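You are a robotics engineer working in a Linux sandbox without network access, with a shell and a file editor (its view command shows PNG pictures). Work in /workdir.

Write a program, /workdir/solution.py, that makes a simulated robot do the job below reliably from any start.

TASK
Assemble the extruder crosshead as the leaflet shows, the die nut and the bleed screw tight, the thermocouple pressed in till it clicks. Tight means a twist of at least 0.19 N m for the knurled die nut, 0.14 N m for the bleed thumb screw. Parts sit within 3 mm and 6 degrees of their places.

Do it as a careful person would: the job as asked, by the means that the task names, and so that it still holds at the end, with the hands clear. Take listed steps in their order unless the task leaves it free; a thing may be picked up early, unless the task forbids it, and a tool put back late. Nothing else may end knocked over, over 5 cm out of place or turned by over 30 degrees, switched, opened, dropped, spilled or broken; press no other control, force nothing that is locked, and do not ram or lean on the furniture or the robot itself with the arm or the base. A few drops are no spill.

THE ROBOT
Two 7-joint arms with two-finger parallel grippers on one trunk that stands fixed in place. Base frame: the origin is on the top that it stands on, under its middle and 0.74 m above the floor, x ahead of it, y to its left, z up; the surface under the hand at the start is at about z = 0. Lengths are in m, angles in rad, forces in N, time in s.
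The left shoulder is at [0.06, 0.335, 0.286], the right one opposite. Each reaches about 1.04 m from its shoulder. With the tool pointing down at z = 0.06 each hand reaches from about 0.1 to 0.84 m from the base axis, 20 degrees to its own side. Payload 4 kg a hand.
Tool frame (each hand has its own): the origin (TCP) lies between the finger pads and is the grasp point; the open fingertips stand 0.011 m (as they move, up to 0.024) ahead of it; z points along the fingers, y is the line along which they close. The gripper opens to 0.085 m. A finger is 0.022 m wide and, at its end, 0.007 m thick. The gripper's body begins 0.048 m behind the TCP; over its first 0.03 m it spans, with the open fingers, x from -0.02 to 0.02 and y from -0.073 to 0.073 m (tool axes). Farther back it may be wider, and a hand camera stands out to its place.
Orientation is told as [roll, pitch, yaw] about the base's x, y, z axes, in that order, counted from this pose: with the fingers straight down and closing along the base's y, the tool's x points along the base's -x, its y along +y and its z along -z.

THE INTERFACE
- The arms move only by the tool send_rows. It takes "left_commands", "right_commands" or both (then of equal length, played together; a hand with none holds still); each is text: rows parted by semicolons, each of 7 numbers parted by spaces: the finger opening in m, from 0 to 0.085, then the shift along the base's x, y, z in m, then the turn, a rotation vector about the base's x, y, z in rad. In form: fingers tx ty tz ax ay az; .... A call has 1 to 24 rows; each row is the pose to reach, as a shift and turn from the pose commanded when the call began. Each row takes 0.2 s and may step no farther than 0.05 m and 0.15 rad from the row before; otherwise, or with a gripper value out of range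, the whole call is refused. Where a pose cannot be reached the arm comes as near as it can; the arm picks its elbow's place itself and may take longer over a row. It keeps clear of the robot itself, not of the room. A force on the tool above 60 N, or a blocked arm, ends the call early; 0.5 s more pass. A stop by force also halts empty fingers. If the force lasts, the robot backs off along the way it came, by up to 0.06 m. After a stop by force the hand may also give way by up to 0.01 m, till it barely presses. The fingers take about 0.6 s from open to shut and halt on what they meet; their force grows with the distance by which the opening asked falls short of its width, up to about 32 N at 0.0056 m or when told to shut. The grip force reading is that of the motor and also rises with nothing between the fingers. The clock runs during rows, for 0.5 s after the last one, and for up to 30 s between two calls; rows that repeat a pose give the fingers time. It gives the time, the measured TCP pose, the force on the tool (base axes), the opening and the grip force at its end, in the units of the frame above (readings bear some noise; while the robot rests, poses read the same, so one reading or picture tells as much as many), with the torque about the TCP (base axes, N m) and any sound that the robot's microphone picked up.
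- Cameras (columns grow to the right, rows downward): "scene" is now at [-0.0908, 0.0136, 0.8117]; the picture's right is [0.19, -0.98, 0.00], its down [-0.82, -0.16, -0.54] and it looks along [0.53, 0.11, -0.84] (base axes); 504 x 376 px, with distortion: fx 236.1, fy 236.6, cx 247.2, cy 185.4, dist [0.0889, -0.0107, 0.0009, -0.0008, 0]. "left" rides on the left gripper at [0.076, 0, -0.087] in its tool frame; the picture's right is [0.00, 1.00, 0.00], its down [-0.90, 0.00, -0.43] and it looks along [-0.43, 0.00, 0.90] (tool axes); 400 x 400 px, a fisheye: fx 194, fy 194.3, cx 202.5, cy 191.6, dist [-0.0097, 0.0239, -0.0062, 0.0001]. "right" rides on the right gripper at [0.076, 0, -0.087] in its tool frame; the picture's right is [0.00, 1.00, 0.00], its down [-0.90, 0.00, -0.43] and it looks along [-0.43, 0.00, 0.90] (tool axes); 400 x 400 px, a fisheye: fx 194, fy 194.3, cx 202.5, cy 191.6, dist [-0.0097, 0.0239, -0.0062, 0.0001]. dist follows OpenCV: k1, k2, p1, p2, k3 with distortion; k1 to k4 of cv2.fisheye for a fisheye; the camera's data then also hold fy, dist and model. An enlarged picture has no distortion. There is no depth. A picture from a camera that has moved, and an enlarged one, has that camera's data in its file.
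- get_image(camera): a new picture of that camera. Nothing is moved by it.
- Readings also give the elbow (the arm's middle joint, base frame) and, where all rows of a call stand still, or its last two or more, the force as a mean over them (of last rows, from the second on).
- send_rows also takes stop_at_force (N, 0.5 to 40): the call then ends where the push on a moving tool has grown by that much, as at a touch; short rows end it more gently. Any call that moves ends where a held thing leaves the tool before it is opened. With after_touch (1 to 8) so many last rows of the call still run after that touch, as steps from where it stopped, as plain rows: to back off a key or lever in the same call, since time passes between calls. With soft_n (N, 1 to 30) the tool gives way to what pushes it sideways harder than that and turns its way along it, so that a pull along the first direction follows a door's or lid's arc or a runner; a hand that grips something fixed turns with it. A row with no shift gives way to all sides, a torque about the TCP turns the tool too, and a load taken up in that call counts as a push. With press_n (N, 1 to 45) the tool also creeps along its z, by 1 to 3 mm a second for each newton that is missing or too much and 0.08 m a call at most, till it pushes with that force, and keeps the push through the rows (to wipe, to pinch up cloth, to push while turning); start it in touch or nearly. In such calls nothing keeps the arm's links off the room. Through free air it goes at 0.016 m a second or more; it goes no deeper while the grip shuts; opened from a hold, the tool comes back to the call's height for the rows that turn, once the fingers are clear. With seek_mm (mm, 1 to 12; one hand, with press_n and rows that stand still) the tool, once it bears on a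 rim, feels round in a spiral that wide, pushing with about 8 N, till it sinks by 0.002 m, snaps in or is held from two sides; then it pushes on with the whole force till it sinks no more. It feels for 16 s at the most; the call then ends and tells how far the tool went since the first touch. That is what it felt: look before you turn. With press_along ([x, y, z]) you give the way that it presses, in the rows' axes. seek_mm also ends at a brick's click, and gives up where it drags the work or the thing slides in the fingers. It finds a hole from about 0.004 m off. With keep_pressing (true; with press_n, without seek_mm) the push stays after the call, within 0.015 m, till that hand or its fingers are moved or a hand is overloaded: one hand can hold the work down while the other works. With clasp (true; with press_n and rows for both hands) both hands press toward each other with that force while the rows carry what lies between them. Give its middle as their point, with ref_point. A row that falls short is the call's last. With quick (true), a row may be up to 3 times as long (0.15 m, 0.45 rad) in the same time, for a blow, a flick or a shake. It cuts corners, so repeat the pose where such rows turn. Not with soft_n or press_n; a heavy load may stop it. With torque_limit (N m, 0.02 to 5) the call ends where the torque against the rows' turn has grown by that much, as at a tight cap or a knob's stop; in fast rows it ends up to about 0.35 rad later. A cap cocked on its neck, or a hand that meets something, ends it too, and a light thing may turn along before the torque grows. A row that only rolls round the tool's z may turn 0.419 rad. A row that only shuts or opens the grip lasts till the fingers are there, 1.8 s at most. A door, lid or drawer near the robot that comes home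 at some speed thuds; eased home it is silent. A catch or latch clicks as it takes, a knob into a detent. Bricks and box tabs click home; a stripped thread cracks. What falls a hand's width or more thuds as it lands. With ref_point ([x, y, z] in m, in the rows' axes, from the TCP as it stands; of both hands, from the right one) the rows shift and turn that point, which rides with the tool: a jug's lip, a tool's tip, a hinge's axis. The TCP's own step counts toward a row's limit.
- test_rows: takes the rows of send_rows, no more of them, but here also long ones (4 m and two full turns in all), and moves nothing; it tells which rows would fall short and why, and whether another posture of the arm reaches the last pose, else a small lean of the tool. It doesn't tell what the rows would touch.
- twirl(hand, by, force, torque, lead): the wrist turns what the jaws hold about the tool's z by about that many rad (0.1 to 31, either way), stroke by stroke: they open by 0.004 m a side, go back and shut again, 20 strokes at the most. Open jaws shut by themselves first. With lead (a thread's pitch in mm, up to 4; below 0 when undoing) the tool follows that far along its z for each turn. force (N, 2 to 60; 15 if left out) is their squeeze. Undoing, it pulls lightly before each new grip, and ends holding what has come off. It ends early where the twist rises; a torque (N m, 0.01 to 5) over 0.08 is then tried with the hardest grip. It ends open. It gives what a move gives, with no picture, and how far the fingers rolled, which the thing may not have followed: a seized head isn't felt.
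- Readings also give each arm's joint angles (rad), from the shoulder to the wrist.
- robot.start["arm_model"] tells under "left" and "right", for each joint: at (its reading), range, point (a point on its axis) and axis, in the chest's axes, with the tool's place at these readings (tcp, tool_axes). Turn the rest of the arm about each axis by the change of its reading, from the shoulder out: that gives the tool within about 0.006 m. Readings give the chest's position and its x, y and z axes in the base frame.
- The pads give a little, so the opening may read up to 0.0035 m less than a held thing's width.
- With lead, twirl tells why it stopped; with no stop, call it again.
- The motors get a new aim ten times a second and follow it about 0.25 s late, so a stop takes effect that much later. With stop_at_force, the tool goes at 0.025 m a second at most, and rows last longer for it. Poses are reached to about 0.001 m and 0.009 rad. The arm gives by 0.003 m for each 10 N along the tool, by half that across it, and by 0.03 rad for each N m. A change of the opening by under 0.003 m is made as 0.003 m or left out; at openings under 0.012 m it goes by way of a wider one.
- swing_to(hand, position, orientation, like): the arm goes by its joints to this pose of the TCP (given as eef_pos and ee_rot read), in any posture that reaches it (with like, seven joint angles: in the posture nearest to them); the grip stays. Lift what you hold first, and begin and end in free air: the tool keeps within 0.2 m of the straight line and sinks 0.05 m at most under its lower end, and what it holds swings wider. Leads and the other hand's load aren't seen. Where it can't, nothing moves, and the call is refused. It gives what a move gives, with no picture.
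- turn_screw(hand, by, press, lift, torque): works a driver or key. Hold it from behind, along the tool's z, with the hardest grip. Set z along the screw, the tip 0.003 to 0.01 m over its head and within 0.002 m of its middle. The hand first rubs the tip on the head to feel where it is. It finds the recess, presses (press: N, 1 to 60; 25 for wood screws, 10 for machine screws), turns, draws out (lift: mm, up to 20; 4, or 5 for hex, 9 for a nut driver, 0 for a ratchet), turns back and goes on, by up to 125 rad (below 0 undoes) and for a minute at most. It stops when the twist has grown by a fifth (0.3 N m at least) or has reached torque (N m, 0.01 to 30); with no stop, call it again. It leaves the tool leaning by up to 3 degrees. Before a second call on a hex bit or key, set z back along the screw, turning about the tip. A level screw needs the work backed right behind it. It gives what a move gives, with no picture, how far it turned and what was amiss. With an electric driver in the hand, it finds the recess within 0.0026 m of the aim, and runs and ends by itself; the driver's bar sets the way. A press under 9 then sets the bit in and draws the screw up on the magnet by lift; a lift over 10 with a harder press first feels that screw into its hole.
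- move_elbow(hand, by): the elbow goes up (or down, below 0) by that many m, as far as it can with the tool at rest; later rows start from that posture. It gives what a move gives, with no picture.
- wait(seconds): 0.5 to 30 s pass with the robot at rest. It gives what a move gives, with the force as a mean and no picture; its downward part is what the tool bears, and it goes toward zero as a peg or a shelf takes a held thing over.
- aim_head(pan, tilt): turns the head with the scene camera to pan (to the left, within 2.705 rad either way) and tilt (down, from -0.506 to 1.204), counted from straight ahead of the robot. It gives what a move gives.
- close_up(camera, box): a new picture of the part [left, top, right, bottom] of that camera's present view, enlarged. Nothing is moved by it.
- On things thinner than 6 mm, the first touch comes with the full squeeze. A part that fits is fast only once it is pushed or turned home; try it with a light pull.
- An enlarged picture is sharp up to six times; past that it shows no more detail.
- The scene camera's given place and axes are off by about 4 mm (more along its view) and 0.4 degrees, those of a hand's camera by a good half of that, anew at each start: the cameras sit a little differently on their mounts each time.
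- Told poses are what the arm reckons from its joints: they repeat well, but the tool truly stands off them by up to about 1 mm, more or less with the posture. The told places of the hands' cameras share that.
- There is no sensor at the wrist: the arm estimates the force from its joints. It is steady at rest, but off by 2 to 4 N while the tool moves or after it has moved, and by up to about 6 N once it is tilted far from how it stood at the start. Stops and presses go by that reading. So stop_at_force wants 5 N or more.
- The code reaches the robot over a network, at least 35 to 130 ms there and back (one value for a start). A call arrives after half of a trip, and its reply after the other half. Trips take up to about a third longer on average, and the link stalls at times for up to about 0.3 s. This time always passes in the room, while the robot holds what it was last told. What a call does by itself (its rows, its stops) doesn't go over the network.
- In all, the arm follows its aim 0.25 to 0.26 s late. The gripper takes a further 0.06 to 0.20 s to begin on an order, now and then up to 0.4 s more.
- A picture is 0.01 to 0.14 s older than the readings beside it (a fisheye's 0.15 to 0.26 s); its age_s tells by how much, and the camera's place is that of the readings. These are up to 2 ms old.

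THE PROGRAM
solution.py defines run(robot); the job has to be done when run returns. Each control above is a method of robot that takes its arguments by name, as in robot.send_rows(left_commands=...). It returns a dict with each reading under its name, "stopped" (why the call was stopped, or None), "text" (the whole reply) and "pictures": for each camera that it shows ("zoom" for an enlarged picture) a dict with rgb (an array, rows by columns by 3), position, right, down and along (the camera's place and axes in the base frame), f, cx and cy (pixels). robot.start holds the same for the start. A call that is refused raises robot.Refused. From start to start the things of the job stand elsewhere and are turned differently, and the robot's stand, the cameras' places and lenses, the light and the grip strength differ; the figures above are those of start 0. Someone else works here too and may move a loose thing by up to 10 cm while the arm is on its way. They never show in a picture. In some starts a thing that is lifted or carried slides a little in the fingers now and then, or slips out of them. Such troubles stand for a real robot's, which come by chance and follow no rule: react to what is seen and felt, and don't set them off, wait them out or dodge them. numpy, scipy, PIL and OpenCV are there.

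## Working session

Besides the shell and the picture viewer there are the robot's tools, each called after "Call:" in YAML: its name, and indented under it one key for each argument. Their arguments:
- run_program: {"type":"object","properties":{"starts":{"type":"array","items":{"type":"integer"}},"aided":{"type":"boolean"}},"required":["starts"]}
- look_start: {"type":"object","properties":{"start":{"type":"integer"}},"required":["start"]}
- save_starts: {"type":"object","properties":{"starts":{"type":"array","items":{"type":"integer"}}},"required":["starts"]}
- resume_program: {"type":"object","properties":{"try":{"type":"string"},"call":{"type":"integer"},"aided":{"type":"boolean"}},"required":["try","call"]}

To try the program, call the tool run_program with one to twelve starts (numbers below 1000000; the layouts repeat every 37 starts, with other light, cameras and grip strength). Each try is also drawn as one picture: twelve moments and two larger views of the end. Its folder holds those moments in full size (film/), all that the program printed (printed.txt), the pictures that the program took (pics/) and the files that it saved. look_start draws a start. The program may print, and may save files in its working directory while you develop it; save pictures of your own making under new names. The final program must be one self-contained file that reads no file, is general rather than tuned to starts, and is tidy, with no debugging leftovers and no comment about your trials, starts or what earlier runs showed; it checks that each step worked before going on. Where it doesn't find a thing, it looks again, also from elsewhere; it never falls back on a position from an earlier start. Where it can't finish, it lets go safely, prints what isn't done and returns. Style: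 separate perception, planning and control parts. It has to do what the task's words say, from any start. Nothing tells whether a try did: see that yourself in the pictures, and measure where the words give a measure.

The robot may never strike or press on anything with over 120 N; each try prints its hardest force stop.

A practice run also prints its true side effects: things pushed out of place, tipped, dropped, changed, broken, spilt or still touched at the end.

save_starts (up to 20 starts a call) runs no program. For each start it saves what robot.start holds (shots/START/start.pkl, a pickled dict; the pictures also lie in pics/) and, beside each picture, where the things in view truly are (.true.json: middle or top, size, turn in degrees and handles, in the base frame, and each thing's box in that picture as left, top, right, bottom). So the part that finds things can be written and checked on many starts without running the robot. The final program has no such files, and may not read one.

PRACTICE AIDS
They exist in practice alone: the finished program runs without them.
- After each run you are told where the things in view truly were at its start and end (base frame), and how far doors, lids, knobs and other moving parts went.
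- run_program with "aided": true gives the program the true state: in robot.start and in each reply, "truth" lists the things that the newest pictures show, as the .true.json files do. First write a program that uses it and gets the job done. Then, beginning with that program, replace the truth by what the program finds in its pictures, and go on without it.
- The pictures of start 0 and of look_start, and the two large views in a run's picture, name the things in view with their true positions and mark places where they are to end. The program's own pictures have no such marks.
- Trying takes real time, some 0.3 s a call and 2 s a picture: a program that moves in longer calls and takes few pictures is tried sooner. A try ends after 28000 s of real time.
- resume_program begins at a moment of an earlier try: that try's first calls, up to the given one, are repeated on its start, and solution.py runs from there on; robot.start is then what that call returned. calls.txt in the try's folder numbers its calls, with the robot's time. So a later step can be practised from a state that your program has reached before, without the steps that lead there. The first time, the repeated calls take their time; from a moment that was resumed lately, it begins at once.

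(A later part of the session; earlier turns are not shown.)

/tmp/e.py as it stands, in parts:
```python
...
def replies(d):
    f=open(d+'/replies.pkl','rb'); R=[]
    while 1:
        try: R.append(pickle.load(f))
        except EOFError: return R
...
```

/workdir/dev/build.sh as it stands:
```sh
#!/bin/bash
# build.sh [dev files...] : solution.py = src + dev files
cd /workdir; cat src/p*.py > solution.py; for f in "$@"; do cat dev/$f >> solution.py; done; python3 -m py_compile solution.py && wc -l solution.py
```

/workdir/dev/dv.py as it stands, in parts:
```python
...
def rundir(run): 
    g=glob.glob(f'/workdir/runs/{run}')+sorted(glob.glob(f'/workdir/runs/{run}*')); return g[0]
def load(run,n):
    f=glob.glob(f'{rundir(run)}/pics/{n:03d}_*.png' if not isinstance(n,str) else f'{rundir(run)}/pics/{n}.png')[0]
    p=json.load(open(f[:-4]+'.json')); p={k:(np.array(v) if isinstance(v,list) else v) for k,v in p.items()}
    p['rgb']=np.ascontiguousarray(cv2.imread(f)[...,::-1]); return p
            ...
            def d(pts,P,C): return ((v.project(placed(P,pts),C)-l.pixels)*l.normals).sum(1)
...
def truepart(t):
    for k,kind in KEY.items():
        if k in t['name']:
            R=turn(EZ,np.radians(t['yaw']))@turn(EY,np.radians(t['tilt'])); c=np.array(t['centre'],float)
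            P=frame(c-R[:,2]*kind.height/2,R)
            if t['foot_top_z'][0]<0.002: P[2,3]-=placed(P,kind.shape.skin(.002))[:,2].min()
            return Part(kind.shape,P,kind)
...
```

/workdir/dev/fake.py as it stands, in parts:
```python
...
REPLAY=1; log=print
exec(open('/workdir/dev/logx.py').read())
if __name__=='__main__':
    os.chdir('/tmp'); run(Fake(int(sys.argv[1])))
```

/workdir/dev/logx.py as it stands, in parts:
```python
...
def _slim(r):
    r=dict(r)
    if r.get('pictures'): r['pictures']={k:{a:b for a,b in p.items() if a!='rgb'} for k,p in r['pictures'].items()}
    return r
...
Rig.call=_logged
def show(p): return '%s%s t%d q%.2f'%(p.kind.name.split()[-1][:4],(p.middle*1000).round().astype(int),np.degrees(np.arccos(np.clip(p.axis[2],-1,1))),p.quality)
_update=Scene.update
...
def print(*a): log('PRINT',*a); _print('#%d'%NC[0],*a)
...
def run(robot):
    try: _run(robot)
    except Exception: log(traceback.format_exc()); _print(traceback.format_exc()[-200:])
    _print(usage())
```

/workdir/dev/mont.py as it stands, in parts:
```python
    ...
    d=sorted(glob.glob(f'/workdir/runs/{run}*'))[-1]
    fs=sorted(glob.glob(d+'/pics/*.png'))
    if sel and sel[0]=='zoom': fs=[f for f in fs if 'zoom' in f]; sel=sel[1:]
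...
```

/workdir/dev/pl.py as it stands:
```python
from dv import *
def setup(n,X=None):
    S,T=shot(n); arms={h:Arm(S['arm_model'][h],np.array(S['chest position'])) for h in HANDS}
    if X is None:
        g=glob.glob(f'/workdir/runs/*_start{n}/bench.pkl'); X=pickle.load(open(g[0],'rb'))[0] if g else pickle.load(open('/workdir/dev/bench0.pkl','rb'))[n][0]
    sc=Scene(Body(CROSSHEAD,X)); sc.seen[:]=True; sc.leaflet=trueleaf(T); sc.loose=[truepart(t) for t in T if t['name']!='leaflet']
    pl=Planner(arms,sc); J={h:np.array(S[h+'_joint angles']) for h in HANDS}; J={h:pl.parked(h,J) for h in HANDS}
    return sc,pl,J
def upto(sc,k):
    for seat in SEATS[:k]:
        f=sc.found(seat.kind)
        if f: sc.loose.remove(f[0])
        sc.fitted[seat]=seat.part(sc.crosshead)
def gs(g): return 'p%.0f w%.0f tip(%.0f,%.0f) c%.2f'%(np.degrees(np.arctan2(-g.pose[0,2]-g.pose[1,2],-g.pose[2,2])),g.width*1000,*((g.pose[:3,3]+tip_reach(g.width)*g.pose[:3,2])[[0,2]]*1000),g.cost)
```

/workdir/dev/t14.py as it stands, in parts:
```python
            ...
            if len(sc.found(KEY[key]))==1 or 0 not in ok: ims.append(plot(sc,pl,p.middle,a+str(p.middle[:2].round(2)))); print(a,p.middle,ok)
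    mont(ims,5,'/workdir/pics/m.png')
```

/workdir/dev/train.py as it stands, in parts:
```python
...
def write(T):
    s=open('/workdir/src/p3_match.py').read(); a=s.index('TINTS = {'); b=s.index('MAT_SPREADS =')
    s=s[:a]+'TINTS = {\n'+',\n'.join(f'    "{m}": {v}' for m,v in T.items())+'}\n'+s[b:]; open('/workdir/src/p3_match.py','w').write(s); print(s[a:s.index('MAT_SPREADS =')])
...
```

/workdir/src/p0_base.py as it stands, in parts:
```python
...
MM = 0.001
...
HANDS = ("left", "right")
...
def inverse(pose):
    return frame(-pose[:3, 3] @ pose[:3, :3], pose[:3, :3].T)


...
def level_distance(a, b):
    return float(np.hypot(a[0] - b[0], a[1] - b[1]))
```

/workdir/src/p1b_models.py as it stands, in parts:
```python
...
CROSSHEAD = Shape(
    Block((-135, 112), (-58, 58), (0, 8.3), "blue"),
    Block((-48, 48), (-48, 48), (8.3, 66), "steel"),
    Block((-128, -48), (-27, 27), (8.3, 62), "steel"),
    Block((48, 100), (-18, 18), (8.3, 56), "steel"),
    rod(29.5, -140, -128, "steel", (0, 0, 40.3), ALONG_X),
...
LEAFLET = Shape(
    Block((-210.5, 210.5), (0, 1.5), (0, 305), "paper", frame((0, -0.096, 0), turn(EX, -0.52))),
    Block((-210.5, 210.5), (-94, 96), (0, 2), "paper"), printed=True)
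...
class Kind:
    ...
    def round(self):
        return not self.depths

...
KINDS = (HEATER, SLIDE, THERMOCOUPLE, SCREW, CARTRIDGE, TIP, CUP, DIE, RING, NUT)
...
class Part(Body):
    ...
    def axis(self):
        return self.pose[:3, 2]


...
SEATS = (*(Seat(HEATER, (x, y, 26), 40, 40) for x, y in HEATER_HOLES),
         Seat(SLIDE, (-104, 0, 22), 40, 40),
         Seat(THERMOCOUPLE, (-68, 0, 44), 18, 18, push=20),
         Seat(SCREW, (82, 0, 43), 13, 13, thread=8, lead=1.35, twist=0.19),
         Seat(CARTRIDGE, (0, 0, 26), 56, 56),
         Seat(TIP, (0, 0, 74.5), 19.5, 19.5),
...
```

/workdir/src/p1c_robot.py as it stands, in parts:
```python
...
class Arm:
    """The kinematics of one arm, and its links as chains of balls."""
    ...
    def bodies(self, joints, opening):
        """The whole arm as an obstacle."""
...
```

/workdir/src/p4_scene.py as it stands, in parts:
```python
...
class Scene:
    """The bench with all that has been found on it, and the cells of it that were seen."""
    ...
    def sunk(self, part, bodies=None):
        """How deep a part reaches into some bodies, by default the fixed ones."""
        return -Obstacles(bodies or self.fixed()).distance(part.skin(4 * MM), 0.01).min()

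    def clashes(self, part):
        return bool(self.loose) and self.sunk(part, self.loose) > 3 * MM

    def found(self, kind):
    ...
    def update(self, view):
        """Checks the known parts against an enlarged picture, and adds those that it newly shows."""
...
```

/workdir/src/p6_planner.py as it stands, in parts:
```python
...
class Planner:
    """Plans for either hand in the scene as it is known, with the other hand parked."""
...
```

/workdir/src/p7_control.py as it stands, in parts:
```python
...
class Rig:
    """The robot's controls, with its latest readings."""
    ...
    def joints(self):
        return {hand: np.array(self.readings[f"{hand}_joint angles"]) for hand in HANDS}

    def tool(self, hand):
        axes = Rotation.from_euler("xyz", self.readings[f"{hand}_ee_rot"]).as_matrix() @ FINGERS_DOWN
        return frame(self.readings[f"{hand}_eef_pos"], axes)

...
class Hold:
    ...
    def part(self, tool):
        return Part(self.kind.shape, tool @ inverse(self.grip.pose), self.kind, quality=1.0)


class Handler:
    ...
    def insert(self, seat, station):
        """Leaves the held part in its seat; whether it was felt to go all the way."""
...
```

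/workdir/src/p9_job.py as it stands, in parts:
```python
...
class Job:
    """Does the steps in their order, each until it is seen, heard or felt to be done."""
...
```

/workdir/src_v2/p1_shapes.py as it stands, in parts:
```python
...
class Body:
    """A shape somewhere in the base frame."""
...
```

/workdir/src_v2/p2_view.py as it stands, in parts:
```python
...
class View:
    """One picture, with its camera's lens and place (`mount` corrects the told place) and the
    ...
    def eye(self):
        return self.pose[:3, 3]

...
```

```bash
cd /workdir/dev; export OMP_NUM_THREADS=1 OPENBLAS_NUM_THREADS=1; timeout 550 python3 fake.py 5 > /tmp/f.log 2>&1; grep -v "^  #" /tmp/f.log | cut -c1-200 | grep -v "update\|measure" | tail -32
```

```text
    leg 10.7s ther[379 112   9] t92 q1.00 None
    leg 9.6s ther[378 112   8] t92 q2.06 None
thermocouple: no way was found to grip it where it lies
    leg 10.3s ther[379 112   9] t92 q1.00 None
    leg 9.3s ther[379 112   8] t92 q1.99 None
thermocouple: no way was found to grip it where it lies
    leg 12.1s ther[379 112   9] t92 q1.00 None
    leg 12.0s ther[379 112   8] t92 q1.99 None
thermocouple: no way was found to grip it where it lies
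    leg 10.5s ther[379 112   9] t92 q1.00 None
    leg 10.7s ther[379 112   8] t92 q1.99 None
thermocouple: no way was found to grip it where it lies
    leg 9.9s ther[379 112   9] t92 q1.00 None
    leg 10.5s ther[379 112   8] t92 q1.99 None
thermocouple: no way was found to grip it where it lies
    leg 10.3s ther[379 112   9] t92 q1.00 None
    leg 9.8s ther[379 112   8] t92 q1.99 None
thermocouple: no way was found to grip it where it lies
    leg 7.7s ther[379 112   9] t92 q1.00 None
    leg 8.2s ther[379 112   8] t92 q1.99 None
thermocouple: no way was found to grip it where it lies
    leg 9.4s ther[379 112   9] t92 q1.00 None
    leg 7.7s ther[379 112   8] t92 q1.99 None
thermocouple: no way was found to grip it where it lies
    leg 7.8s ther[379 112   9] t92 q1.00 None
    leg 9.1s ther[379 112   8] t92 q1.99 None
thermocouple: no way was found to grip it where it lies
    leg 8.9s ther[379 112   9] t92 q1.00 None
    leg 9.3s ther[379 112   8] t92 q1.99 None
thermocouple: no way was found to grip it where it lies
Stopped: the thermocouple could not be fitted. Not done: thermocouple, bleed screw, flow cartridge, guide tip, die cup, extrusion die, thrust ring, die nut.
cpu 272s mem 335MB
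```

```bash
cd /workdir/dev; grep -v "^  #" /tmp/f.log | cut -c1-200 | grep -A12 "===== thermo"; grep -m1 CAL /tmp/f.log | cut -c1-100
```

```text
===== thermocouple #139 cpu 53s mem 282MB
    leg 1.3s ther[342 304   8] t92 q2.10 right pitch 90 w16 lvl 21 lean 3 cost 1.5 to ther[378 112   8] t92 q0.00
    update 0.7s - [] + []
    measure 0.0s ther[342 304   8] t92 q2.10 [ 0.1 -0.1 -0.2]/[-0.5 -0.1 -0. ] sup 0.81
    measure 0.0s ther[342 304   8] t92 q2.10 [ 0.  -0.9  0.2]/[-1.5  0.1 -0.1] sup 0.86
    leg 0.2s ther[378 112   8] t92 q1.00 right pitch 60 w14 lvl 37 lean 33 cost 4.3 to seat
    update 0.7s - ['ther[378 112   8] t92 q1.00'] + ['ther[378 112   8] t92 q2.06', 'ther[378 112   8] t92 q1.00']
    measure 0.0s ther[379 112   9] t92 q1.00 [ 0.   0.  -0.2]/[-0.  -0.6  0. ] sup 0.96
thermocouple: the thermocouple lies otherwise than it seemed from afar
    leg 10.7s ther[379 112   9] t92 q1.00 None
    leg 9.6s ther[378 112   8] t92 q2.06 None
    update 1.7s - ['ther[378 112   8] t92 q2.06', 'ther[379 112   9] t92 q1.00'] + ['ther[379 112   8] t92 q1.99', 'ther[379 112   9] t92 q1.00']
thermocouple: no way was found to grip it where it lies
```

```bash
cd /workdir; python3 - <<'E'
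def sub(f,a,b,n=1):
    s=open(f).read(); assert s.count(a)>=1,(f,a); open(f,'w').write(s.replace(a,b,n))
sub('src/p4_scene.py','''        return bool(self.loose) and self.sunk(part, self.loose) > 3 * MM
''','''        """Whether a part takes up the place of a known one."""
        return any(np.linalg.norm(known.middle - part.middle) < 0.01 or self.sunk(part, [known]) > 3 * MM
                   for known in self.loose if level_distance(known.middle, part.middle) < 0.09)
''')
E
cd dev; export OMP_NUM_THREADS=1 OPENBLAS_NUM_THREADS=1; timeout 550 python3 fake.py 5 > /tmp/f.log 2>&1; grep -v "^  #" /tmp/f.log | cut -c1-200 | grep -v "update\|measure" | tail -26
```

```text
    leg 0.3s scre[383 -72  15] t0 q2.45 left pitch 0 w26 lvl 18 lean 0 cost 1.6 to seat
bleed screw: the fingers met something on their way to the bleed screw
    leg 0.2s scre[383 -72  15] t0 q2.44 left pitch 0 w26 lvl 18 lean 0 cost 0.8 to seat
bleed screw: the fingers met something on their way to the bleed screw
    leg 0.2s scre[383 -72  15] t0 q2.44 left pitch 0 w26 lvl 18 lean 0 cost 0.8 to seat
bleed screw: the fingers met something on their way to the bleed screw
    leg 0.2s scre[383 -72  15] t0 q2.44 left pitch 0 w26 lvl 18 lean 0 cost 0.8 to seat
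bleed screw: the fingers met something on their way to the bleed screw
    leg 0.2s scre[383 -72  15] t0 q2.44 left pitch 0 w26 lvl 18 lean 0 cost 0.8 to seat
bleed screw: the fingers met something on their way to the bleed screw
    leg 0.2s scre[383 -72  15] t0 q2.44 left pitch 0 w26 lvl 18 lean 0 cost 0.8 to seat
bleed screw: the fingers met something on their way to the bleed screw
    leg 0.2s scre[383 -72  15] t0 q2.44 left pitch 0 w26 lvl 18 lean 0 cost 0.8 to seat
bleed screw: the fingers met something on their way to the bleed screw
    leg 0.1s scre[383 -72  15] t0 q2.44 left pitch 0 w26 lvl 18 lean 0 cost 0.8 to seat
bleed screw: the fingers met something on their way to the bleed screw
    leg 0.1s scre[383 -72  15] t0 q2.44 left pitch 0 w26 lvl 18 lean 0 cost 0.8 to seat
bleed screw: the fingers met something on their way to the bleed screw
    leg 0.2s scre[383 -72  15] t0 q2.44 left pitch 0 w26 lvl 18 lean 0 cost 0.8 to seat
bleed screw: the fingers met something on their way to the bleed screw
    leg 0.2s scre[383 -72  15] t0 q2.44 left pitch 0 w26 lvl 18 lean 0 cost 0.8 to seat
bleed screw: the fingers met something on their way to the bleed screw
    leg 0.2s scre[383 -72  15] t0 q2.44 left pitch 0 w26 lvl 18 lean 0 cost 0.8 to seat
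bleed screw: the fingers met something on their way to the bleed screw
Stopped: the bleed screw could not be fitted. Not done: bleed screw, flow cartridge, guide tip, die cup, extrusion die, thrust ring, die nut.
cpu 95s mem 279MB
```

```bash
cd /workdir
dev/build.sh logx.py
```

```text
2237 solution.py
```

Call:
run_program:
  starts: [3,4,6,7]
  aided: true

```text
start 3: the program ran to its end; ended at 641 s after 222 calls; force stops 0; side effects: none; picture: runs/012_start3/film.png
truly, at the start (base frame, m): cartridge heater middle [0.29, 0.322, 0.033], turned 9.0 degrees; cartridge heater middle [0.267, 0.185, 0.033], turned -32.0 degrees; cartridge heater middle [0.316, 0.197, 0.033], turned 146.0 degrees; cartridge heater middle [-0.001, 0.412, 0.033], turned 96.0 degrees; screen slide middle [0.121, 0.493, 0.032], turned 100.0 degrees; flow cartridge middle [0.157, -0.034, 0.034], turned 49.0 degrees; guide tip middle [0.292, 0.251, 0.02], turned 23.0 degrees; die cup middle [0.141, 0.034, 0.017], turned -26.0 degrees; extrusion die middle [0.195, 0.045, 0.009], turned -85.0 degrees; thrust ring middle [0.1, -0.145, 0.005], turned -113.0 degrees; knurled die nut middle [0.093, 0.165, 0.032], turned -9.0 degrees; yellow thermocouple middle [0.316, 0.523, 0.008], turned -109.0 degrees; bleed thumb screw middle [0.081, 0.577, 0.016], turned -122.0 degrees; leaflet middle [0.485, 0.325, 0.133], turned -101.0 degrees
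truly, at the end (base frame, m): cartridge heater middle [0.165, 0.155, 0.059], turned 24.0 degrees; cartridge heater middle [0.165, 0.225, 0.059], turned -32.0 degrees; cartridge heater middle [0.235, 0.224, 0.059], turned 176.0 degrees; cartridge heater middle [0.235, 0.155, 0.059], turned 20.0 degrees; screen slide middle [0.116, 0.527, 0.006], turned 96.0 degrees; flow cartridge middle [0.157, -0.034, 0.034], turned 49.0 degrees; guide tip middle [0.292, 0.251, 0.02], turned 23.0 degrees; die cup middle [0.141, 0.034, 0.017], turned -26.0 degrees; extrusion die middle [0.195, 0.045, 0.009], turned -85.0 degrees; thrust ring middle [0.1, -0.145, 0.005], turned -113.0 degrees; knurled die nut middle [0.093, 0.165, 0.032], turned -9.0 degrees; yellow thermocouple middle [0.316, 0.523, 0.008], turned -109.0 degrees; bleed thumb screw middle [0.081, 0.577, 0.016], turned -122.0 degrees
#140 screen slide: the screen slide is not where it was a moment ago
#150 screen slide: the part has slipped out of the fingers
#203 screen slide: no way was found to grip it where it lies
#205 screen slide: no way was found to grip it where it lies
#207 screen slide: no way was found to grip it where it lies
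#209 screen slide: no way was found to grip it where it lies
#211 screen slide: no way was found to grip it where it lies
#213 screen slide: no way was found to grip it where it lies
#215 screen slide: no way was found to grip it where it lies
#217 screen slide: no way was found to grip it where it lies
#219 screen slide: no way was found to grip it where it lies
#221 screen slide: no way was found to grip it where it lies
#221 Stopped: the screen slide could not be fitted. Not done: screen slide, thermocouple, bleed screw, flow cartridge, guide tip, die cup, extrusion die, thrust ring, die nut.
cpu 450s mem 349MB

start 4: the program ran to its end; ended at 426 s after 171 calls; force stops 0; side effects: none; picture: runs/012_start4/film.png
truly, at the start (base frame, m): cartridge heater middle [0.7, -0.046, 0.033], turned -79.0 degrees; cartridge heater middle [0.61, -0.113, 0.033], turned 5.0 degrees; cartridge heater middle [0.874, 0.172, 0.033], turned 157.0 degrees; cartridge heater middle [0.485, 0.219, 0.033], turned -75.0 degrees; screen slide middle [0.773, -0.215, 0.032], turned 1.0 degrees; flow cartridge middle [0.362, -0.029, 0.034], turned 161.0 degrees; guide tip middle [0.653, 0.231, 0.02], turned 137.0 degrees; die cup middle [0.218, 0.272, 0.017], turned 1.0 degrees; extrusion die middle [0.268, 0.054, 0.009], turned -49.0 degrees; thrust ring middle [0.334, 0.068, 0.005], turned 162.0 degrees; knurled die nut middle [0.224, 0.135, 0.032], turned -113.0 degrees; yellow thermocouple middle [0.809, -0.116, 0.008], turned 49.0 degrees; bleed thumb screw middle [0.502, 0.152, 0.016], turned -161.0 degrees; leaflet middle [0.487, -0.255, 0.133], turned 175.0 degrees
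truly, at the end (base frame, m): cartridge heater middle [0.575, 0.015, 0.059], turned -79.0 degrees; cartridge heater middle [0.575, 0.085, 0.059], turned 43.0 degrees; cartridge heater middle [0.505, 0.015, 0.059], turned 87.0 degrees; cartridge heater middle [0.505, 0.085, 0.059], turned -90.0 degrees; screen slide middle [0.644, 0.05, 0.054], turned 0.0 degrees; flow cartridge middle [0.362, -0.029, 0.034], turned 161.0 degrees; guide tip middle [0.653, 0.231, 0.02], turned 137.0 degrees; die cup middle [0.218, 0.272, 0.017], turned 1.0 degrees; extrusion die middle [0.268, 0.054, 0.009], turned -49.0 degrees; thrust ring middle [0.334, 0.068, 0.005], turned 162.0 degrees; knurled die nut middle [0.224, 0.135, 0.032], turned -113.0 degrees; yellow thermocouple middle [0.834, -0.035, 0.008], turned -10.0 degrees; bleed thumb screw middle [0.502, 0.152, 0.016], turned -161.0 degrees
#147 thermocouple: the thermocouple is not where it was a moment ago
#149 thermocouple: the thermocouple is no longer where it was
#152 thermocouple: no way was found to grip it where it lies
#154 thermocouple: no way was found to grip it where it lies
#156 thermocouple: no way was found to grip it where it lies
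#158 thermocouple: no way was found to grip it where it lies
#160 thermocouple: no way was found to grip it where it lies
#162 thermocouple: no way was found to grip it where it lies
#164 thermocouple: no way was found to grip it where it lies
#166 thermocouple: no way was found to grip it where it lies
#168 thermocouple: no way was found to grip it where it lies
#170 thermocouple: no way was found to grip it where it lies
#170 Stopped: the thermocouple could not be fitted. Not done: thermocouple, bleed screw, flow cartridge, guide tip, die cup, extrusion die, thrust ring, die nut.
cpu 157s mem 278MB

start 6: the program ran to its end; ended at 1287 s after 560 calls; force stops 0; side effects: none; picture: runs/012_start6/film.png
truly, at the start (base frame, m): cartridge heater middle [0.047, 0.137, 0.033], turned 113.0 degrees; cartridge heater middle [0.035, 0.414, 0.033], turned -92.0 degrees; cartridge heater middle [0.211, 0.262, 0.033], turned -34.0 degrees; cartridge heater middle [0.323, 0.14, 0.033], turned -85.0 degrees; screen slide middle [0.271, 0.533, 0.032], turned -17.0 degrees; flow cartridge middle [0.155, -0.264, 0.034], turned 111.0 degrees; guide tip middle [0.324, 0.233, 0.02], turned -118.0 degrees; die cup middle [-0.008, -0.216, 0.017], turned -171.0 degrees; extrusion die middle [0.197, -0.113, 0.009], turned -74.0 degrees; thrust ring middle [0.13, -0.148, 0.005], turned 158.0 degrees; knurled die nut middle [0.23, -0.189, 0.032], turned -172.0 degrees; yellow thermocouple middle [0.107, 0.158, 0.008], turned -151.0 degrees; bleed thumb screw middle [0.304, 0.273, 0.016], turned 93.0 degrees; leaflet middle [0.485, 0.032, 0.133], turned -97.0 degrees
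truly, at the end (base frame, m): cartridge heater middle [0.165, 0.055, 0.059], turned 98.0 degrees; cartridge heater middle [0.236, 0.055, 0.059], turned -134.0 degrees; cartridge heater middle [0.235, 0.125, 0.059], turned -32.0 degrees; cartridge heater middle [0.165, 0.125, 0.059], turned -71.0 degrees; screen slide middle [0.2, 0.194, 0.054], turned -90.0 degrees; guide tip middle [0.2, 0.089, 0.095], turned -118.0 degrees; extrusion die middle [0.2, 0.089, 0.119], turned -58.0 degrees; thrust ring middle [0.2, 0.089, 0.121], turned -173.0 degrees; knurled die nut middle [0.2, 0.09, 0.101], turned -156.0 degrees; yellow thermocouple middle [0.2, 0.158, 0.07], turned 1.0 degrees; bleed thumb screw middle [0.2, 0.008, 0.059], turned 96.0 degrees
#54 cartridge heater: no way was found to grip it where it lies
#230 thermocouple: the thermocouple is not where it was a moment ago
#237 thermocouple: the thermocouple is not where it was a moment ago
#243 thermocouple: the thermocouple is not where it was a moment ago
#250 thermocouple: the thermocouple is not where it was a moment ago
#256 thermocouple: the thermocouple is not where it was a moment ago
#375 flow cartridge: the flow cartridge does not go in
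#435 die cup: the die cup is not where it was a moment ago
#446 die cup: the die cup is not where it was a moment ago
#448 die cup: the die cup is no longer where it was
cpu 170s mem 371MB

start 7: the program ran to its end; ended at 1045 s after 400 calls; force stops 0; side effects: none; picture: runs/012_start7/film.png
truly, at the start (base frame, m): cartridge heater middle [0.617, 0.125, 0.033], turned 143.0 degrees; cartridge heater middle [0.874, -0.064, 0.033], turned 89.0 degrees; cartridge heater middle [0.497, -0.119, 0.033], turned -103.0 degrees; cartridge heater middle [0.724, 0.215, 0.033], turned 138.0 degrees; screen slide middle [0.771, -0.05, 0.032], turned -83.0 degrees; flow cartridge middle [0.561, 0.124, 0.034], turned -38.0 degrees; guide tip middle [0.69, -0.114, 0.02], turned -109.0 degrees; die cup middle [0.462, -0.036, 0.017], turned -80.0 degrees; extrusion die middle [0.356, 0.166, 0.009], turned 35.0 degrees; thrust ring middle [0.39, 0.001, 0.005], turned -169.0 degrees; knurled die nut middle [0.285, 0.207, 0.032], turned 114.0 degrees; yellow thermocouple middle [0.817, 0.23, 0.008], turned -27.0 degrees; bleed thumb screw middle [0.643, -0.072, 0.016], turned -14.0 degrees; leaflet middle [0.587, -0.244, 0.133], turned -179.0 degrees
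truly, at the end (base frame, m): cartridge heater middle [0.575, 0.085, 0.059], turned 142.0 degrees; cartridge heater middle [0.506, 0.015, 0.059], turned 77.0 degrees; cartridge heater middle [0.575, 0.015, 0.059], turned -118.0 degrees; cartridge heater middle [0.505, 0.085, 0.059], turned 123.0 degrees; screen slide middle [0.644, 0.05, 0.054], turned 0.0 degrees; flow cartridge middle [0.54, 0.05, 0.06], turned -39.0 degrees; guide tip middle [0.54, 0.05, 0.095], turned -82.0 degrees; die cup middle [0.541, 0.05, 0.099], turned -79.0 degrees; extrusion die middle [0.541, 0.05, 0.119], turned 18.0 degrees; thrust ring middle [0.541, 0.05, 0.121], turned -169.0 degrees; knurled die nut middle [0.54, 0.05, 0.101], turned 89.0 degrees; yellow thermocouple middle [0.608, 0.05, 0.07], turned 136.0 degrees; bleed thumb screw middle [0.458, 0.05, 0.059], turned 35.0 degrees
cpu 100s mem 287MB
```

```bash
cd /workdir; cat > dev/rp.py <<'E'
"""recorded runs: Run(dir).view(n) etc."""
from pl import *
class Run:
    def __init__(s,name):
        s.d=rundir(name); f=open(s.d+'/replies.pkl','rb'); s.R=[]
        while 1:
            try: s.R.append(pickle.load(f))
            except EOFError: break
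        s.calls=[r for r in s.R if isinstance(r[2],dict)]
        files=sorted(f for f in glob.glob(s.d+'/pics/*.png') if not os.path.basename(f).startswith('000')); s.files={}
        for i,(n,k,r) in enumerate(s.calls):
            if i and r.get('pictures'):
                for c in r['pictures']: s.files[i,c]=files.pop(0)
        S=s.calls[0][2]; s.arms={h:Arm(S['arm_model'][h],np.array(S['chest position'])) for h in HANDS}
    def reply(s,i):
        r=dict(s.calls[i][2]); r['pictures']={c:{**p,'rgb':np.ascontiguousarray(cv2.imread(s.files[i,c] if i else f'{s.d}/pics/000_{c}.png')[...,::-1])} for c,p in (r.get('pictures') or {}).items()}; return r
    def rig(s,i):
        class R: start=s.reply(0)
        g=Rig(R)
        for n,k,r in s.calls[1:i+1]: g.readings.update(r)
        return g
    def state(s,i):
        fs=[(int(f.split('_')[-1][:-4]),f) for f in glob.glob(s.d+'/state_*.pkl')]; st=pickle.load(open(max(f for f in fs if f[0]<=i)[1],'rb'))
        mk=lambda k,P,g=np.inf,q=0:Part(KINDS[k].shape,P,KINDS[k],g,q)
        sc=Scene(Body(CROSSHEAD,st['X'])); sc.leaflet=st['L'] is not None and Body(LEAFLET,st['L']) or None; sc.seen=st['seen']
        sc.loose=[mk(*p) for p in st['loose']]; sc.fitted={SEATS[k]:mk(KINDS.index(SEATS[k].kind),P) for k,P in st['fitted']}; sc.mounts=st['mounts']; sc.hold=st['hold']
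        return sc,Planner(s.arms,sc),s.rig(i).joints
    def view(s,i):
        k=s.calls[i][1]; g=s.rig(i)
        try: m=s.state(i)[0].mounts[k['camera']]
        except ValueError: m=np.eye(4)
        return View(list(s.reply(i)['pictures'].values())[0],m,g.bodies())
    def truth(s,i): return [truepart(t) for t in s.calls[i][2].get('truth',[]) if t['name']!='leaflet']
def sheet(ims,cols=4,size=330,out='/workdir/pics/m.png'):
    ims=[cv2.resize(i,(size,size*i.shape[0]//i.shape[1]),interpolation=cv2.INTER_AREA) for i in ims]; h=max(i.shape[0] for i in ims)
    ims=[np.pad(i,((0,h-i.shape[0]),(0,0),(0,0))) for i in ims]; ims+=[0*ims[0]]*(-len(ims)%cols)
    cv2.imwrite(out,np.vstack([np.hstack(ims[i:i+cols]) for i in range(0,len(ims),cols)]))
def label(im,t): im=np.ascontiguousarray(im); cv2.putText(im,str(t),(4,18),0,.6,(0,255,255),2); return im
def show(p): return '%s%s t%d q%.2f'%(p.kind.name.split()[-1][:4],(p.middle*1000).round().astype(int),np.degrees(np.arccos(np.clip(p.axis[2],-1,1))),p.quality)
if __name__=='__main__':
    r=Run(sys.argv[1]); sheet([label(r.view(int(i)).rgb[...,::-1],i) for i in sys.argv[2:]],min(4,len(sys.argv)-2))
E
cat >> dev/logx.py <<'E'
def dump_state(job):
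    sc,h=job.scene,job.handler.hold
    pickle.dump(dict(X=sc.crosshead.pose,L=sc.leaflet and sc.leaflet.pose,seen=sc.seen,mounts=job.rig.mounts,loose=[(KINDS.index(p.kind),p.pose,p.grain,p.quality) for p in sc.loose],
        fitted=[(SEATS.index(s),p.pose) for s,p in sc.fitted.items()],hold=h and (h.hand,KINDS.index(h.kind),h.grip.pose,h.grip.width)),open('state_%d.pkl'%NC[0],'wb'))
JOB=[]; _ji=Job.__init__
def _ji2(s,*a): _ji(s,*a); JOB.append(s)
Job.__init__=_ji2
_cu=Rig.close_up
def _cu2(s,*a):
    v=_cu(s,*a)
    if REC and JOB: dump_state(JOB[0])
    return v
Rig.close_up=_cu2
E
cat > /tmp/r.py <<'E'
import sys; sys.path.insert(0,'/workdir/dev')
from rp import *
import builtins
r=Run(sys.argv[1]); os.chdir(r.d)
class Refused(Exception): pass
class Done(BaseException): pass
class Rob:
    Refused=Refused; start=r.reply(0); i=0; j=0
    def __getattr__(s,name):
        def f(**k):
            Rob.j+=1
            if Rob.j>=len(r.R) or Rob.i>=int(sys.argv[2]): raise Done
            n,k0,rep=r.R[Rob.j]
            if n!=name: builtins.print('diverged',Rob.i,n,name); raise Done
            if isinstance(rep,str): raise Refused(rep)
            Rob.i+=1; return r.reply(Rob.i)
        return f
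REPLAY=1; log=lambda *a:0
exec(open('/workdir/dev/logx.py').read())
def _cu2(s,*a):
    v=_cu(s,*a)
    if JOB: dump_state(JOB[0])
    return v
Rig.close_up=_cu2
try: run(Rob())
except Done: pass
E
export OMP_NUM_THREADS=1 OPENBLAS_NUM_THREADS=1; (python3 /tmp/r.py 012_start3 206; python3 /tmp/r.py 012_start4 156) > /tmp/r1.log 2>&1 & (python3 /tmp/r.py 012_start6 999;python3 /tmp/r.py 012_start7 999) > /tmp/r2.log 2>&1; wait; tail -n3 /tmp/r1.log /tmp/r2.log;  grep -v "^  #\|^      |" runs/012_start7/log.txt | grep -v "update\|leg " | cut -c1-130 | sed -n '3,$p' | awk '/=====/{printf "\n%s %s:",$2,$3;next} /measure_held/{printf " H%s",$NF;next} /measure_seated/{$1="";$2="";$3="";$4="";printf " S%s",$0;next} /measure_cross/{next} /measure/{printf " M%s",$NF;next} /lower/{printf " L%s",$NF}' | cut -c1-330
```

```text
==> /tmp/r1.log <==
thermocouple: no way was found to grip it where it lies
thermocouple: no way was found to grip it where it lies
thermocouple: no way was found to grip it where it lies

==> /tmp/r2.log <==
die cup: the die cup is no longer where it was
cpu 153s mem 347MB
cpu 88s mem 293MB

cartridge heater: M0.96 M0.91 H0.86 H0.87 H0.81 L0.3 S    [-0. -0.1 -0.2]/[ 0. -0.2 -0. ] sup 0.88
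cartridge heater: M0.96 M0.92 H0.85 H0.88 H0.95 L-0.0 S    [-0. 0.1 -0.5]/[-0.2 -0. 0. ] sup 0.91
cartridge heater: M0.96 M0.92 H0.82 H0.97 H0.93 L-1.7 S    [-0. 0.1 -0. ]/[-0.2 0.1 -0. ] sup 0.96
cartridge heater: M1.00 M0.84 H0.83 H0.83 H0.91 L36.8 H0.80 H0.82 L-2.6 S    [-0. 0.1 0.1]/[-0.3 -0.2 -0. ] sup 0.90
screen slide: M0.61 M0.63 H0.87 H0.88 H0.88 L-1.8 S    [ 0.1 0.1 -1.1]/[-0.5 0.3 -0. ] sup 0.86
thermocouple #143: M0.73 M0.58 H0.79 H0.79 M0.77 M0.64 H0.57 H0.64 H0.76 L8.9 S    -0. 1.3]/[ 0.1 0.1 -0. ] sup 0.92 S    0.1 0.5]/[-0.4 -0.1 0. ] sup 0.76
bleed screw: M0.95 M0.58 H0.80 H0.90 H0.88 L8.8 S    [ 0.1 -0.1 9.5]/[ 0.1 0.4 -0. ] sup 0.83 S    [-0. -0.1 8.6]/[ 0.3 -0.1 -0. ] sup 0.71 S    [0.1 0. 6. ]/[-0. 0.2 -0. ] sup 0.90 S    [-0.1 -0. 5.4]/[ 0.1 -0.2 0. ] sup 0.85 S    [-0.1 0. 5.4]/[-0. -0.3 -0. ] sup 0.85 S    [0.1 0. 2.8]/[ 0.1 0.1 -0. ] sup 0.95 S    [ 0.1 -0.1 
flow cartridge: M0.86 M0.50 H0.92 H0.91 H0.91 L-0.2 S    [-0. 0. -0.2]/[0.1 0. 0. ] sup 0.77
guide tip: M0.95 M0.80 H0.88 H0.81 H0.83 L-5.3 S    [-0.1 -0. -0.1]/[ 0. -0.3 0. ] sup 0.85
die cup: M0.84 M0.79 H0.82 H0.82 H0.81 L-0.8 S    [-0.1 -0.1 -1.1]/[ 0.3 -0.1 0. ] sup 0.87
extrusion die: M0.93 M0.84 H0.86 H0.86 H0.77 L-0.6 S    [ 0.1 0.1 -0.5]/[-0.2 0.2 0. ] sup 0.84
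thrust ring: M0.90 M0.92 H0.84 H0.83 H0.82 L-0.3 S    [-0.3 -0.2 -1.1]/[ 0. -0.2 -0. ] sup 0.84
die nut: M0.90 M0.73 H0.87 H0.88 H0.88 L8.6 S    [0.2 0. 7.5]/[0. 0.1 0. ] sup 0.84 S    [ 0.2 -0. 7.5]/[0.1 0.1 0. ] sup 0.90 S    [0.3 0.1 3.5]/[0.1 0.2 0. ] sup 0.89 S    [ 0.2 0.1 -0.2]/[0. 0.1 0. ] sup 0.89 S    [0.2 0.2 0.1]/[0. 0.2 0. ] sup 0.88
```

```bash
cd /workdir; cp /tmp/r.py dev/replay.py; sed -n '/===== bleed/,/===== flow/p' runs/012_start7/log.txt | sed -n '/lower/,$p' | grep -v "measure_cross\|close_up" | cut -c1-200 | sed "s/'by': 12.566370614359172, 'force': 15, //" | head -64
```

```text
    lower 0.7s bleed screw 8.8
  #213 414.6 send_rows r  [460.1  49.5  92.8] w34.8 F [-1.3 -0.9  1.7] q [ 0.73  0.78 -0.02  1.4  -0.02  0.96  1.88]
  #214 416.4 send_rows r  [459.9  49.7 142.3] w34.8 F [-0.6 -2.1  1.1] q [ 0.72  0.72 -0.03  1.35 -0.01  1.08  1.88]
    measure_seated 0.0s bleed screw [ 0.1 -0.1  9.5]/[ 0.1  0.4 -0. ] sup 0.83
  #216 420.7 swing_to r  [457.2  50.4 185.1] w34.8 F [-0.6 -1.1  1.2] q [-0.01 -0.   -0.02  0.    0.01 -0.   -0.01]
  #217 422.2 send_rows r  [457.2  50.5 185.3] w37.6 F [-0.6 -1.2  1.1] q [ 0.75  0.66 -0.02  1.31  0.02  1.17  0.79]
  #218 423.9 send_rows r  [457.8  50.8 125.5] w37.6 F [-0.5 -0.9  1.3] q [ 0.75  0.73 -0.02  1.39  0.03  1.02  0.78]
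    measure_seated 0.0s bleed screw [-0.  -0.1  8.6]/[ 0.3 -0.1 -0. ] sup 0.71
  #220 426.0 send_rows r {'stop_at_force': 10} [459.1  49.6  95.1] w37.6 F [-0.7 -1.1  2.5] q [ 0.74  0.78 -0.03  1.4   0.03  0.96  0.79]
  #221 475.3 twirl r {'torque': 0.19, 'lead': 1.35} [458.1  50.2  93.6] w38.9 F [ 0.1 -0.3  1.6] q [ 1.04  0.81  0.5   1.43 -0.44  1.01 -2.  ]
      | fingers rolled: 12.566
      | strokes: 5
  #222 479.9 send_rows r  [456.9  51.3 101. ] w38.9 F [-1.6 -1.5  2.2] q [ 1.36  1.52  1.94  1.44 -1.57  1.94 -3.06]
      | right hand out of reach, approached as far as the arm can: row 17 (row 17: joint 7 at its end (1 is at the shoulder); short by 0.002 m and 0.087 rad)
  #223 480.7 send_rows r  [457.   51.  101.2] w38.9 F [-1.6 -1.5  2.2] q [ 1.36  1.52  1.94  1.44 -1.57  1.94 -3.06]
      | right hand out of reach, approached as far as the arm can: row 1 (row 1: joint 7 at its end (1 is at the shoulder); short by 0.0 m and 0.105 rad)
    measure_seated 0.1s bleed screw [0.1 0.  6. ]/[-0.   0.2 -0. ] sup 0.90
  #225 481.9 send_rows r {'stop_at_force': 10} [457.   50.9 101.2] w38.9 F [-1.6 -1.5  2.3] q [ 1.36  1.52  1.94  1.44 -1.57  1.94 -3.06]
      | right hand out of reach, approached as far as the arm can: row 1 (row 1: joint 7 at its end (1 is at the shoulder); short by 0.001 m and 0.105 rad)
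  #226 483.7 send_rows r  [455.6  49.  161.4] w38.9 F [-0.5 -0.5  1. ] q [ 1.33  1.45  2.04  1.38 -1.54  2.05 -3.06]
      | right hand out of reach, approached as far as the arm can: row 5 (row 5: joint 6, 7 at its end (1 is at the shoulder); short by 0.024 m and 0.0 rad)
  #227 489.9 swing_to r  [ 529.1 -183.4  626.1] w38.9 F [ 0.5 -2.4  0.9] q [ 0.05 -0.    0.06  0.   -0.02 -0.    0.01]
  #228 493.3 swing_to l  [457.1  50.5 185.2] w22.3 F [0.5 0.7 1.3] q [ 0.02 -0.01  0.04  0.   -0.02 -0.01  0.02]
  #229 494.9 send_rows l  [457.3  51.2 185. ] w38.4 F [-0.1  1.1  0.8] q [ 0.26  0.59 -0.56  1.55  0.35  1.09 -0.91]
  #230 496.6 send_rows l  [458.3  50.5 125.9] w38.4 F [-0.5  1.6  0.8] q [ 0.28  0.67 -0.52  1.62  0.39  0.94 -0.94]
    measure_seated 0.1s bleed screw [-0.1 -0.   5.4]/[ 0.1 -0.2  0. ] sup 0.85
  #232 498.9 send_rows l {'stop_at_force': 10} [457.2  48.8  91.7] w38.4 F [0.4 1.  1. ] q [ 0.31  0.72 -0.49  1.66  0.42  0.86 -0.96]
  #233 501.1 send_rows l  [456.7  49.2 185.6] w38.4 F [0.8 1.9 0.5] q [ 0.26  0.6  -0.56  1.54  0.34  1.09 -0.9 ]
  #234 502.8 send_rows l  [457.6  50.1 185.4] w38.4 F [0.  0.4 1.1] q [ 0.27  0.6  -0.56  1.54  0.34  1.1  -0.91]
  #235 504.4 send_rows l  [457.7  50.6 125.4] w38.4 F [-0.6  0.7  0.7] q [ 0.29  0.67 -0.51  1.64  0.39  0.93 -0.94]
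    measure_seated 0.1s bleed screw [-0.1  0.   5.4]/[-0.  -0.3 -0. ] sup 0.85
  #237 506.8 send_rows l {'stop_at_force': 10} [458.   50.2  91.6] w38.4 F [0.8 1.2 1.1] q [ 0.3   0.73 -0.5   1.66  0.43  0.87 -0.98]
  #238 556.2 twirl l {'torque': 0.19, 'lead': 1.35} [457.6  49.9  89.4] w38.9 F [1.1 1.3 0.5] q [ 0.1   0.86 -0.87  1.65  0.76  1.    1.91]
      | fingers rolled: 12.566
      | strokes: 5
  #239 560.8 send_rows l  [457.7  50.   97.8] w38.9 F [0.3 1.3 1.5] q [ 0.03  1.62 -1.99  1.64  1.59  2.    3.06]
      | left hand out of reach, approached as far as the arm can: row 17 (row 17: joint 7 at its end (1 is at the shoulder); short by 0.001 m and 0.105 rad)
  #240 561.6 send_rows l  [456.9  50.9  98.1] w38.9 F [0.3 1.1 1.5] q [ 0.04  1.65 -2.04  1.64  1.62  2.05  3.06]
      | left hand out of reach, approached as far as the arm can: row 1 (row 1: joint 6, 7 at its end (1 is at the shoulder); short by 0.001 m and 0.087 rad)
    measure_seated 0.1s bleed screw [0.1 0.  2.8]/[ 0.1  0.1 -0. ] sup 0.95
  #242 562.9 send_rows l {'stop_at_force': 10} [456.9  51.   98.2] w38.9 F [0.3 1.  1.5] q [ 0.04  1.65 -2.04  1.64  1.62  2.05  3.06]
      | left hand out of reach, approached as far as the arm can: row 1 (row 1: joint 6, 7 at its end (1 is at the shoulder); short by 0.001 m and 0.105 rad)
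  #243 565.2 send_rows l  [454.7  51.1 185.3] w38.9 F [-0.2  1.6  1.5] q [ 0.04  1.44 -2.05  1.54  1.44  2.05  3.06]
  #244 571.5 swing_to l  [309.2 538.8 609.2] w38.9 F [1.  0.4 1.2] q [ 0.07 -0.01  0.04  0.01  0.03 -0.   -0.02]
  #245 577.4 swing_to r  [457.3  50.3 185.1] w38.9 F [-0.4  0.   2. ] q [-0.01 -0.   -0.01  0.    0.01 -0.   -0.  ]
  #246 578.8 send_rows r  [457.4  51.6 185.8] w38.9 F [-0.7 -0.4  1.3] q [ 0.76  0.67 -0.01  1.3   0.01  1.17 -1.04]
  #247 580.5 send_rows r  [458.2  49.6 125.5] w38.9 F [-1.6 -0.5  2.8] q [ 0.76  0.73 -0.01  1.39  0.01  1.02 -1.03]
    measure_seated 0.1s bleed screw [ 0.1 -0.1  2.6]/[ 0.2  0.2 -0. ] sup 0.82
  #249 582.9 send_rows r {'stop_at_force': 10} [457.5  50.9  88.3] w38.9 F [-0.9 -1.2  2.6] q [ 0.76  0.78 -0.01  1.42  0.01  0.94 -1.03]
  #250 585.2 send_rows r  [456.9  50.7 185.3] w38.9 F [-1.5  0.1  0. ] q [ 0.76  0.66 -0.01  1.3   0.01  1.17 -1.03]
  #251 586.4 swing_to l  [309.5 539.  609.3] w38.9 F [-0.9  1.1  2.1] q [ 0.07 -0.    0.03  0.01  0.04 -0.   -0.03]
  #252 587.8 send_rows r  [457.   50.9 186.2] w38.9 F [-1.7 -0.6 -0.4] q [ 0.76  0.66 -0.    1.3   0.01  1.17 -1.03]
  #253 589.5 send_rows r  [458.1  50.4 125.1] w38.9 F [-0.8 -0.5  1.6] q [ 0.76  0.73 -0.    1.38  0.01  1.02 -1.03]
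    measure_seated 0.1s bleed screw [ 0.1 -0.1  2.4]/[ 0.2  0.2 -0. ] sup 0.83
  #255 591.9 send_rows r {'stop_at_force': 10} [457.6  50.9  88.3] w38.9 F [-1.5 -0.1  2.8] q [ 0.76  0.78 -0.01  1.43  0.    0.93 -1.03]
  #256 657.7 twirl r {'torque': 0.19, 'lead': 1.35} [457.8  49.8  85.6] w37.9 F [-0.1 -0.3  1.9] q [ 0.77  0.78  0.02  1.44 -0.03  0.91 -0.86]
      | fingers rolled: 11.99
      | strokes: 7
      | stopped: the twist at the wrist rose to the torque asked for
  #257 659.2 send_rows r  [457.3  50.5 103.8] w37.9 F [ 0.5 -0.6  0.4] q [ 0.8   0.76  0.07  1.41 -0.05  0.97 -0.99]
    measure_seated 0.1s bleed screw [-0.  -0.   0.4]/[ 0.1 -0.  -0. ] sup 0.88
  #259 660.8 send_rows r {'stop_at_force': 10} [458.4  50.1  86.2] w37.9 F [-0.8  0.6  2.7] q [ 0.8   0.78  0.06  1.42 -0.06  0.93 -0.98]
  #260 672.4 twirl r {'torque': 0.19, 'lead': 1.35} [458.4  50.   86.1] w38.4 F [-0.9  0.7  2.6] q [ 0.8   0.78  0.08  1.42 -0.07  0.93 -1.02]
      | fingers rolled: 0.035
```

```bash
cd /workdir; cat > dev/tw.py <<'E'
from rp import *
for name in sys.argv[1:]:
  for d in sorted(glob.glob('/workdir/runs/'+name+'*')):
    r=Run(os.path.basename(d))
    for i,(n,k,rep) in enumerate(r.calls):
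        if n=='twirl':
            h=k['hand']; a,b=r.rig(i-1),r.rig(i); dq=b.joints[h]-a.joints[h]; roll=Rotation.from_matrix((inverse(a.tool(h))@b.tool(h))[:3,:3]).as_rotvec()[2]
            print(d[-6:],i,h[0],'by %.1f'%k['by'],'rolled %.2f'%rep['fingers rolled'],'n',rep['strokes'],'T' if rep['stopped'] else '-','roll %.2f'%roll,'q7 %.2f'%a.joints[h][6],'dq',dq.round(2),'%.0fs'%(rep['time_s']-r.calls[i-1][2]['time_s']))
E
cd dev; python3 tw.py 012; grep -B1 "twirl . {" ../runs/009*/log.txt | grep -o "^.*#[0-9]* [0-9.]* twirl . {'by': [0-9.]*\|q \[.*\]" | paste - - | cut -c1-110 | head -16
```

```text
start6 314 r by 12.6 rolled 12.57 n 5 - roll 3.14 q7 0.08 dq [ 0.5   0.06  0.68  0.02 -0.52  0.08 -2.61] 49s
start6 319 r by 12.6 rolled 12.57 n 5 - roll -3.14 q7 -0.07 dq [ 0.63  0.03  0.85  0.03 -0.68  0.05 -2.46] 49s
start6 338 l by 12.6 rolled 11.99 n 7 T roll -0.13 q7 0.90 dq [ 0.02  0.    0.02  0.   -0.01 -0.01 -0.13] 66s
start6 342 l by 12.6 rolled 0.04 n 2 T roll 0.13 q7 0.87 dq [-0.02  0.01 -0.04  0.    0.03  0.01  0.1 ] 11s
start6 530 l by 12.6 rolled 12.57 n 5 - roll -3.14 q7 0.29 dq [-0.96  0.52 -1.47 -0.02  0.87  0.36  2.11] 50s
start6 550 r by 12.6 rolled 11.99 n 7 T roll -0.06 q7 -1.00 dq [-0.07  0.01 -0.09 -0.    0.04 -0.    0.02] 66s
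start6 554 r by 12.6 rolled 0.02 n 2 T roll 0.05 q7 -1.03 dq [ 0.01 -0.    0.01  0.   -0.01 -0.01 -0.04] 12s
start7 221 r by 12.6 rolled 12.57 n 5 - roll 3.14 q7 0.79 dq [ 0.29  0.03  0.53  0.03 -0.47  0.04 -2.79] 49s
start7 238 l by 12.6 rolled 12.57 n 5 - roll -3.13 q7 -0.98 dq [-0.19  0.13 -0.37 -0.01  0.32  0.14  2.89] 49s
start7 256 r by 12.6 rolled 11.99 n 7 T roll -0.14 q7 -1.03 dq [ 0.01 -0.    0.03  0.02 -0.03 -0.02  0.17] 66s
start7 260 r by 12.6 rolled 0.04 n 2 T roll 0.05 q7 -0.98 dq [ 0.01  0.    0.01  0.   -0.01  0.   -0.04] 12s
start7 388 r by 12.6 rolled 12.57 n 6 - roll 0.00 q7 -0.93 dq [ 0.01  0.    0.03  0.   -0.03 -0.    0.02] 59s
start7 392 r by 12.6 rolled 11.99 n 7 T roll -1.16 q7 -0.90 dq [-0.12  0.01 -0.25  0.01  0.21 -0.01  1.03] 68s
start7 396 r by 12.6 rolled 0.02 n 2 T roll 0.03 q7 -0.90 dq [ 0.    0.01  0.01 -0.02 -0.01  0.02 -0.02] 12s
  #119 226.4 twirl l {'by': 6.28	q [ 0.73  0.87 -0.82  1.57  0.71  1.02  2.44]
  #121 258.0 twirl l {'by': 6.28	q [ 0.68  0.91 -0.91  1.58  0.79  1.05  2.37]
  #123 331.4 twirl l {'by': 20	q [ 0.63  0.98 -1.04  1.57  0.92  1.13  2.82]
  #125 382.9 twirl l {'by': 20	q [ 0.78  0.82 -0.68  1.59  0.6   0.94  1.36]
  #127 394.4 twirl l {'by': 20	q [ 0.78  0.82 -0.69  1.59  0.6   0.94  1.4 ]
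  #129 406.0 twirl l {'by': 20	q [ 0.78  0.83 -0.7   1.58  0.61  0.94  1.43]
  #131 417.5 twirl l {'by': 20	q [ 0.77  0.83 -0.7   1.58  0.61  0.95  1.45]
  #133 429.6 twirl l {'by': 20	q [ 0.75  0.85 -0.74  1.58  0.65  0.97  1.58]
  #228 607.2 twirl l {'by': 6.28	q [ 0.65  0.67 -0.69  1.81  0.52  0.86  1.54]
  #230 639.0 twirl l {'by': 6.28	q [ 0.6   0.7  -0.77  1.82  0.59  0.88  1.49]
  #232 705.5 twirl l {'by': 20	q [ 0.79  0.6  -0.46  1.83  0.34  0.78  0.47]
  #234 717.0 twirl l {'by': 20	q [ 0.78  0.6  -0.47  1.83  0.35  0.79  0.48]
  #236 728.5 twirl l {'by': 20	q [ 0.78  0.6  -0.48  1.83  0.35  0.79  0.49]
  #238 740.0 twirl l {'by': 20	q [ 0.77  0.61 -0.49  1.83  0.37  0.79  0.53]
  #240 751.8 twirl l {'by': 20	q [ 0.78  0.6  -0.49  1.84  0.38  0.78  0.54]
  #242 763.5 twirl l {'by': 20	q [ 0.75  0.61 -0.52  1.84  0.4   0.78  0.62]
```

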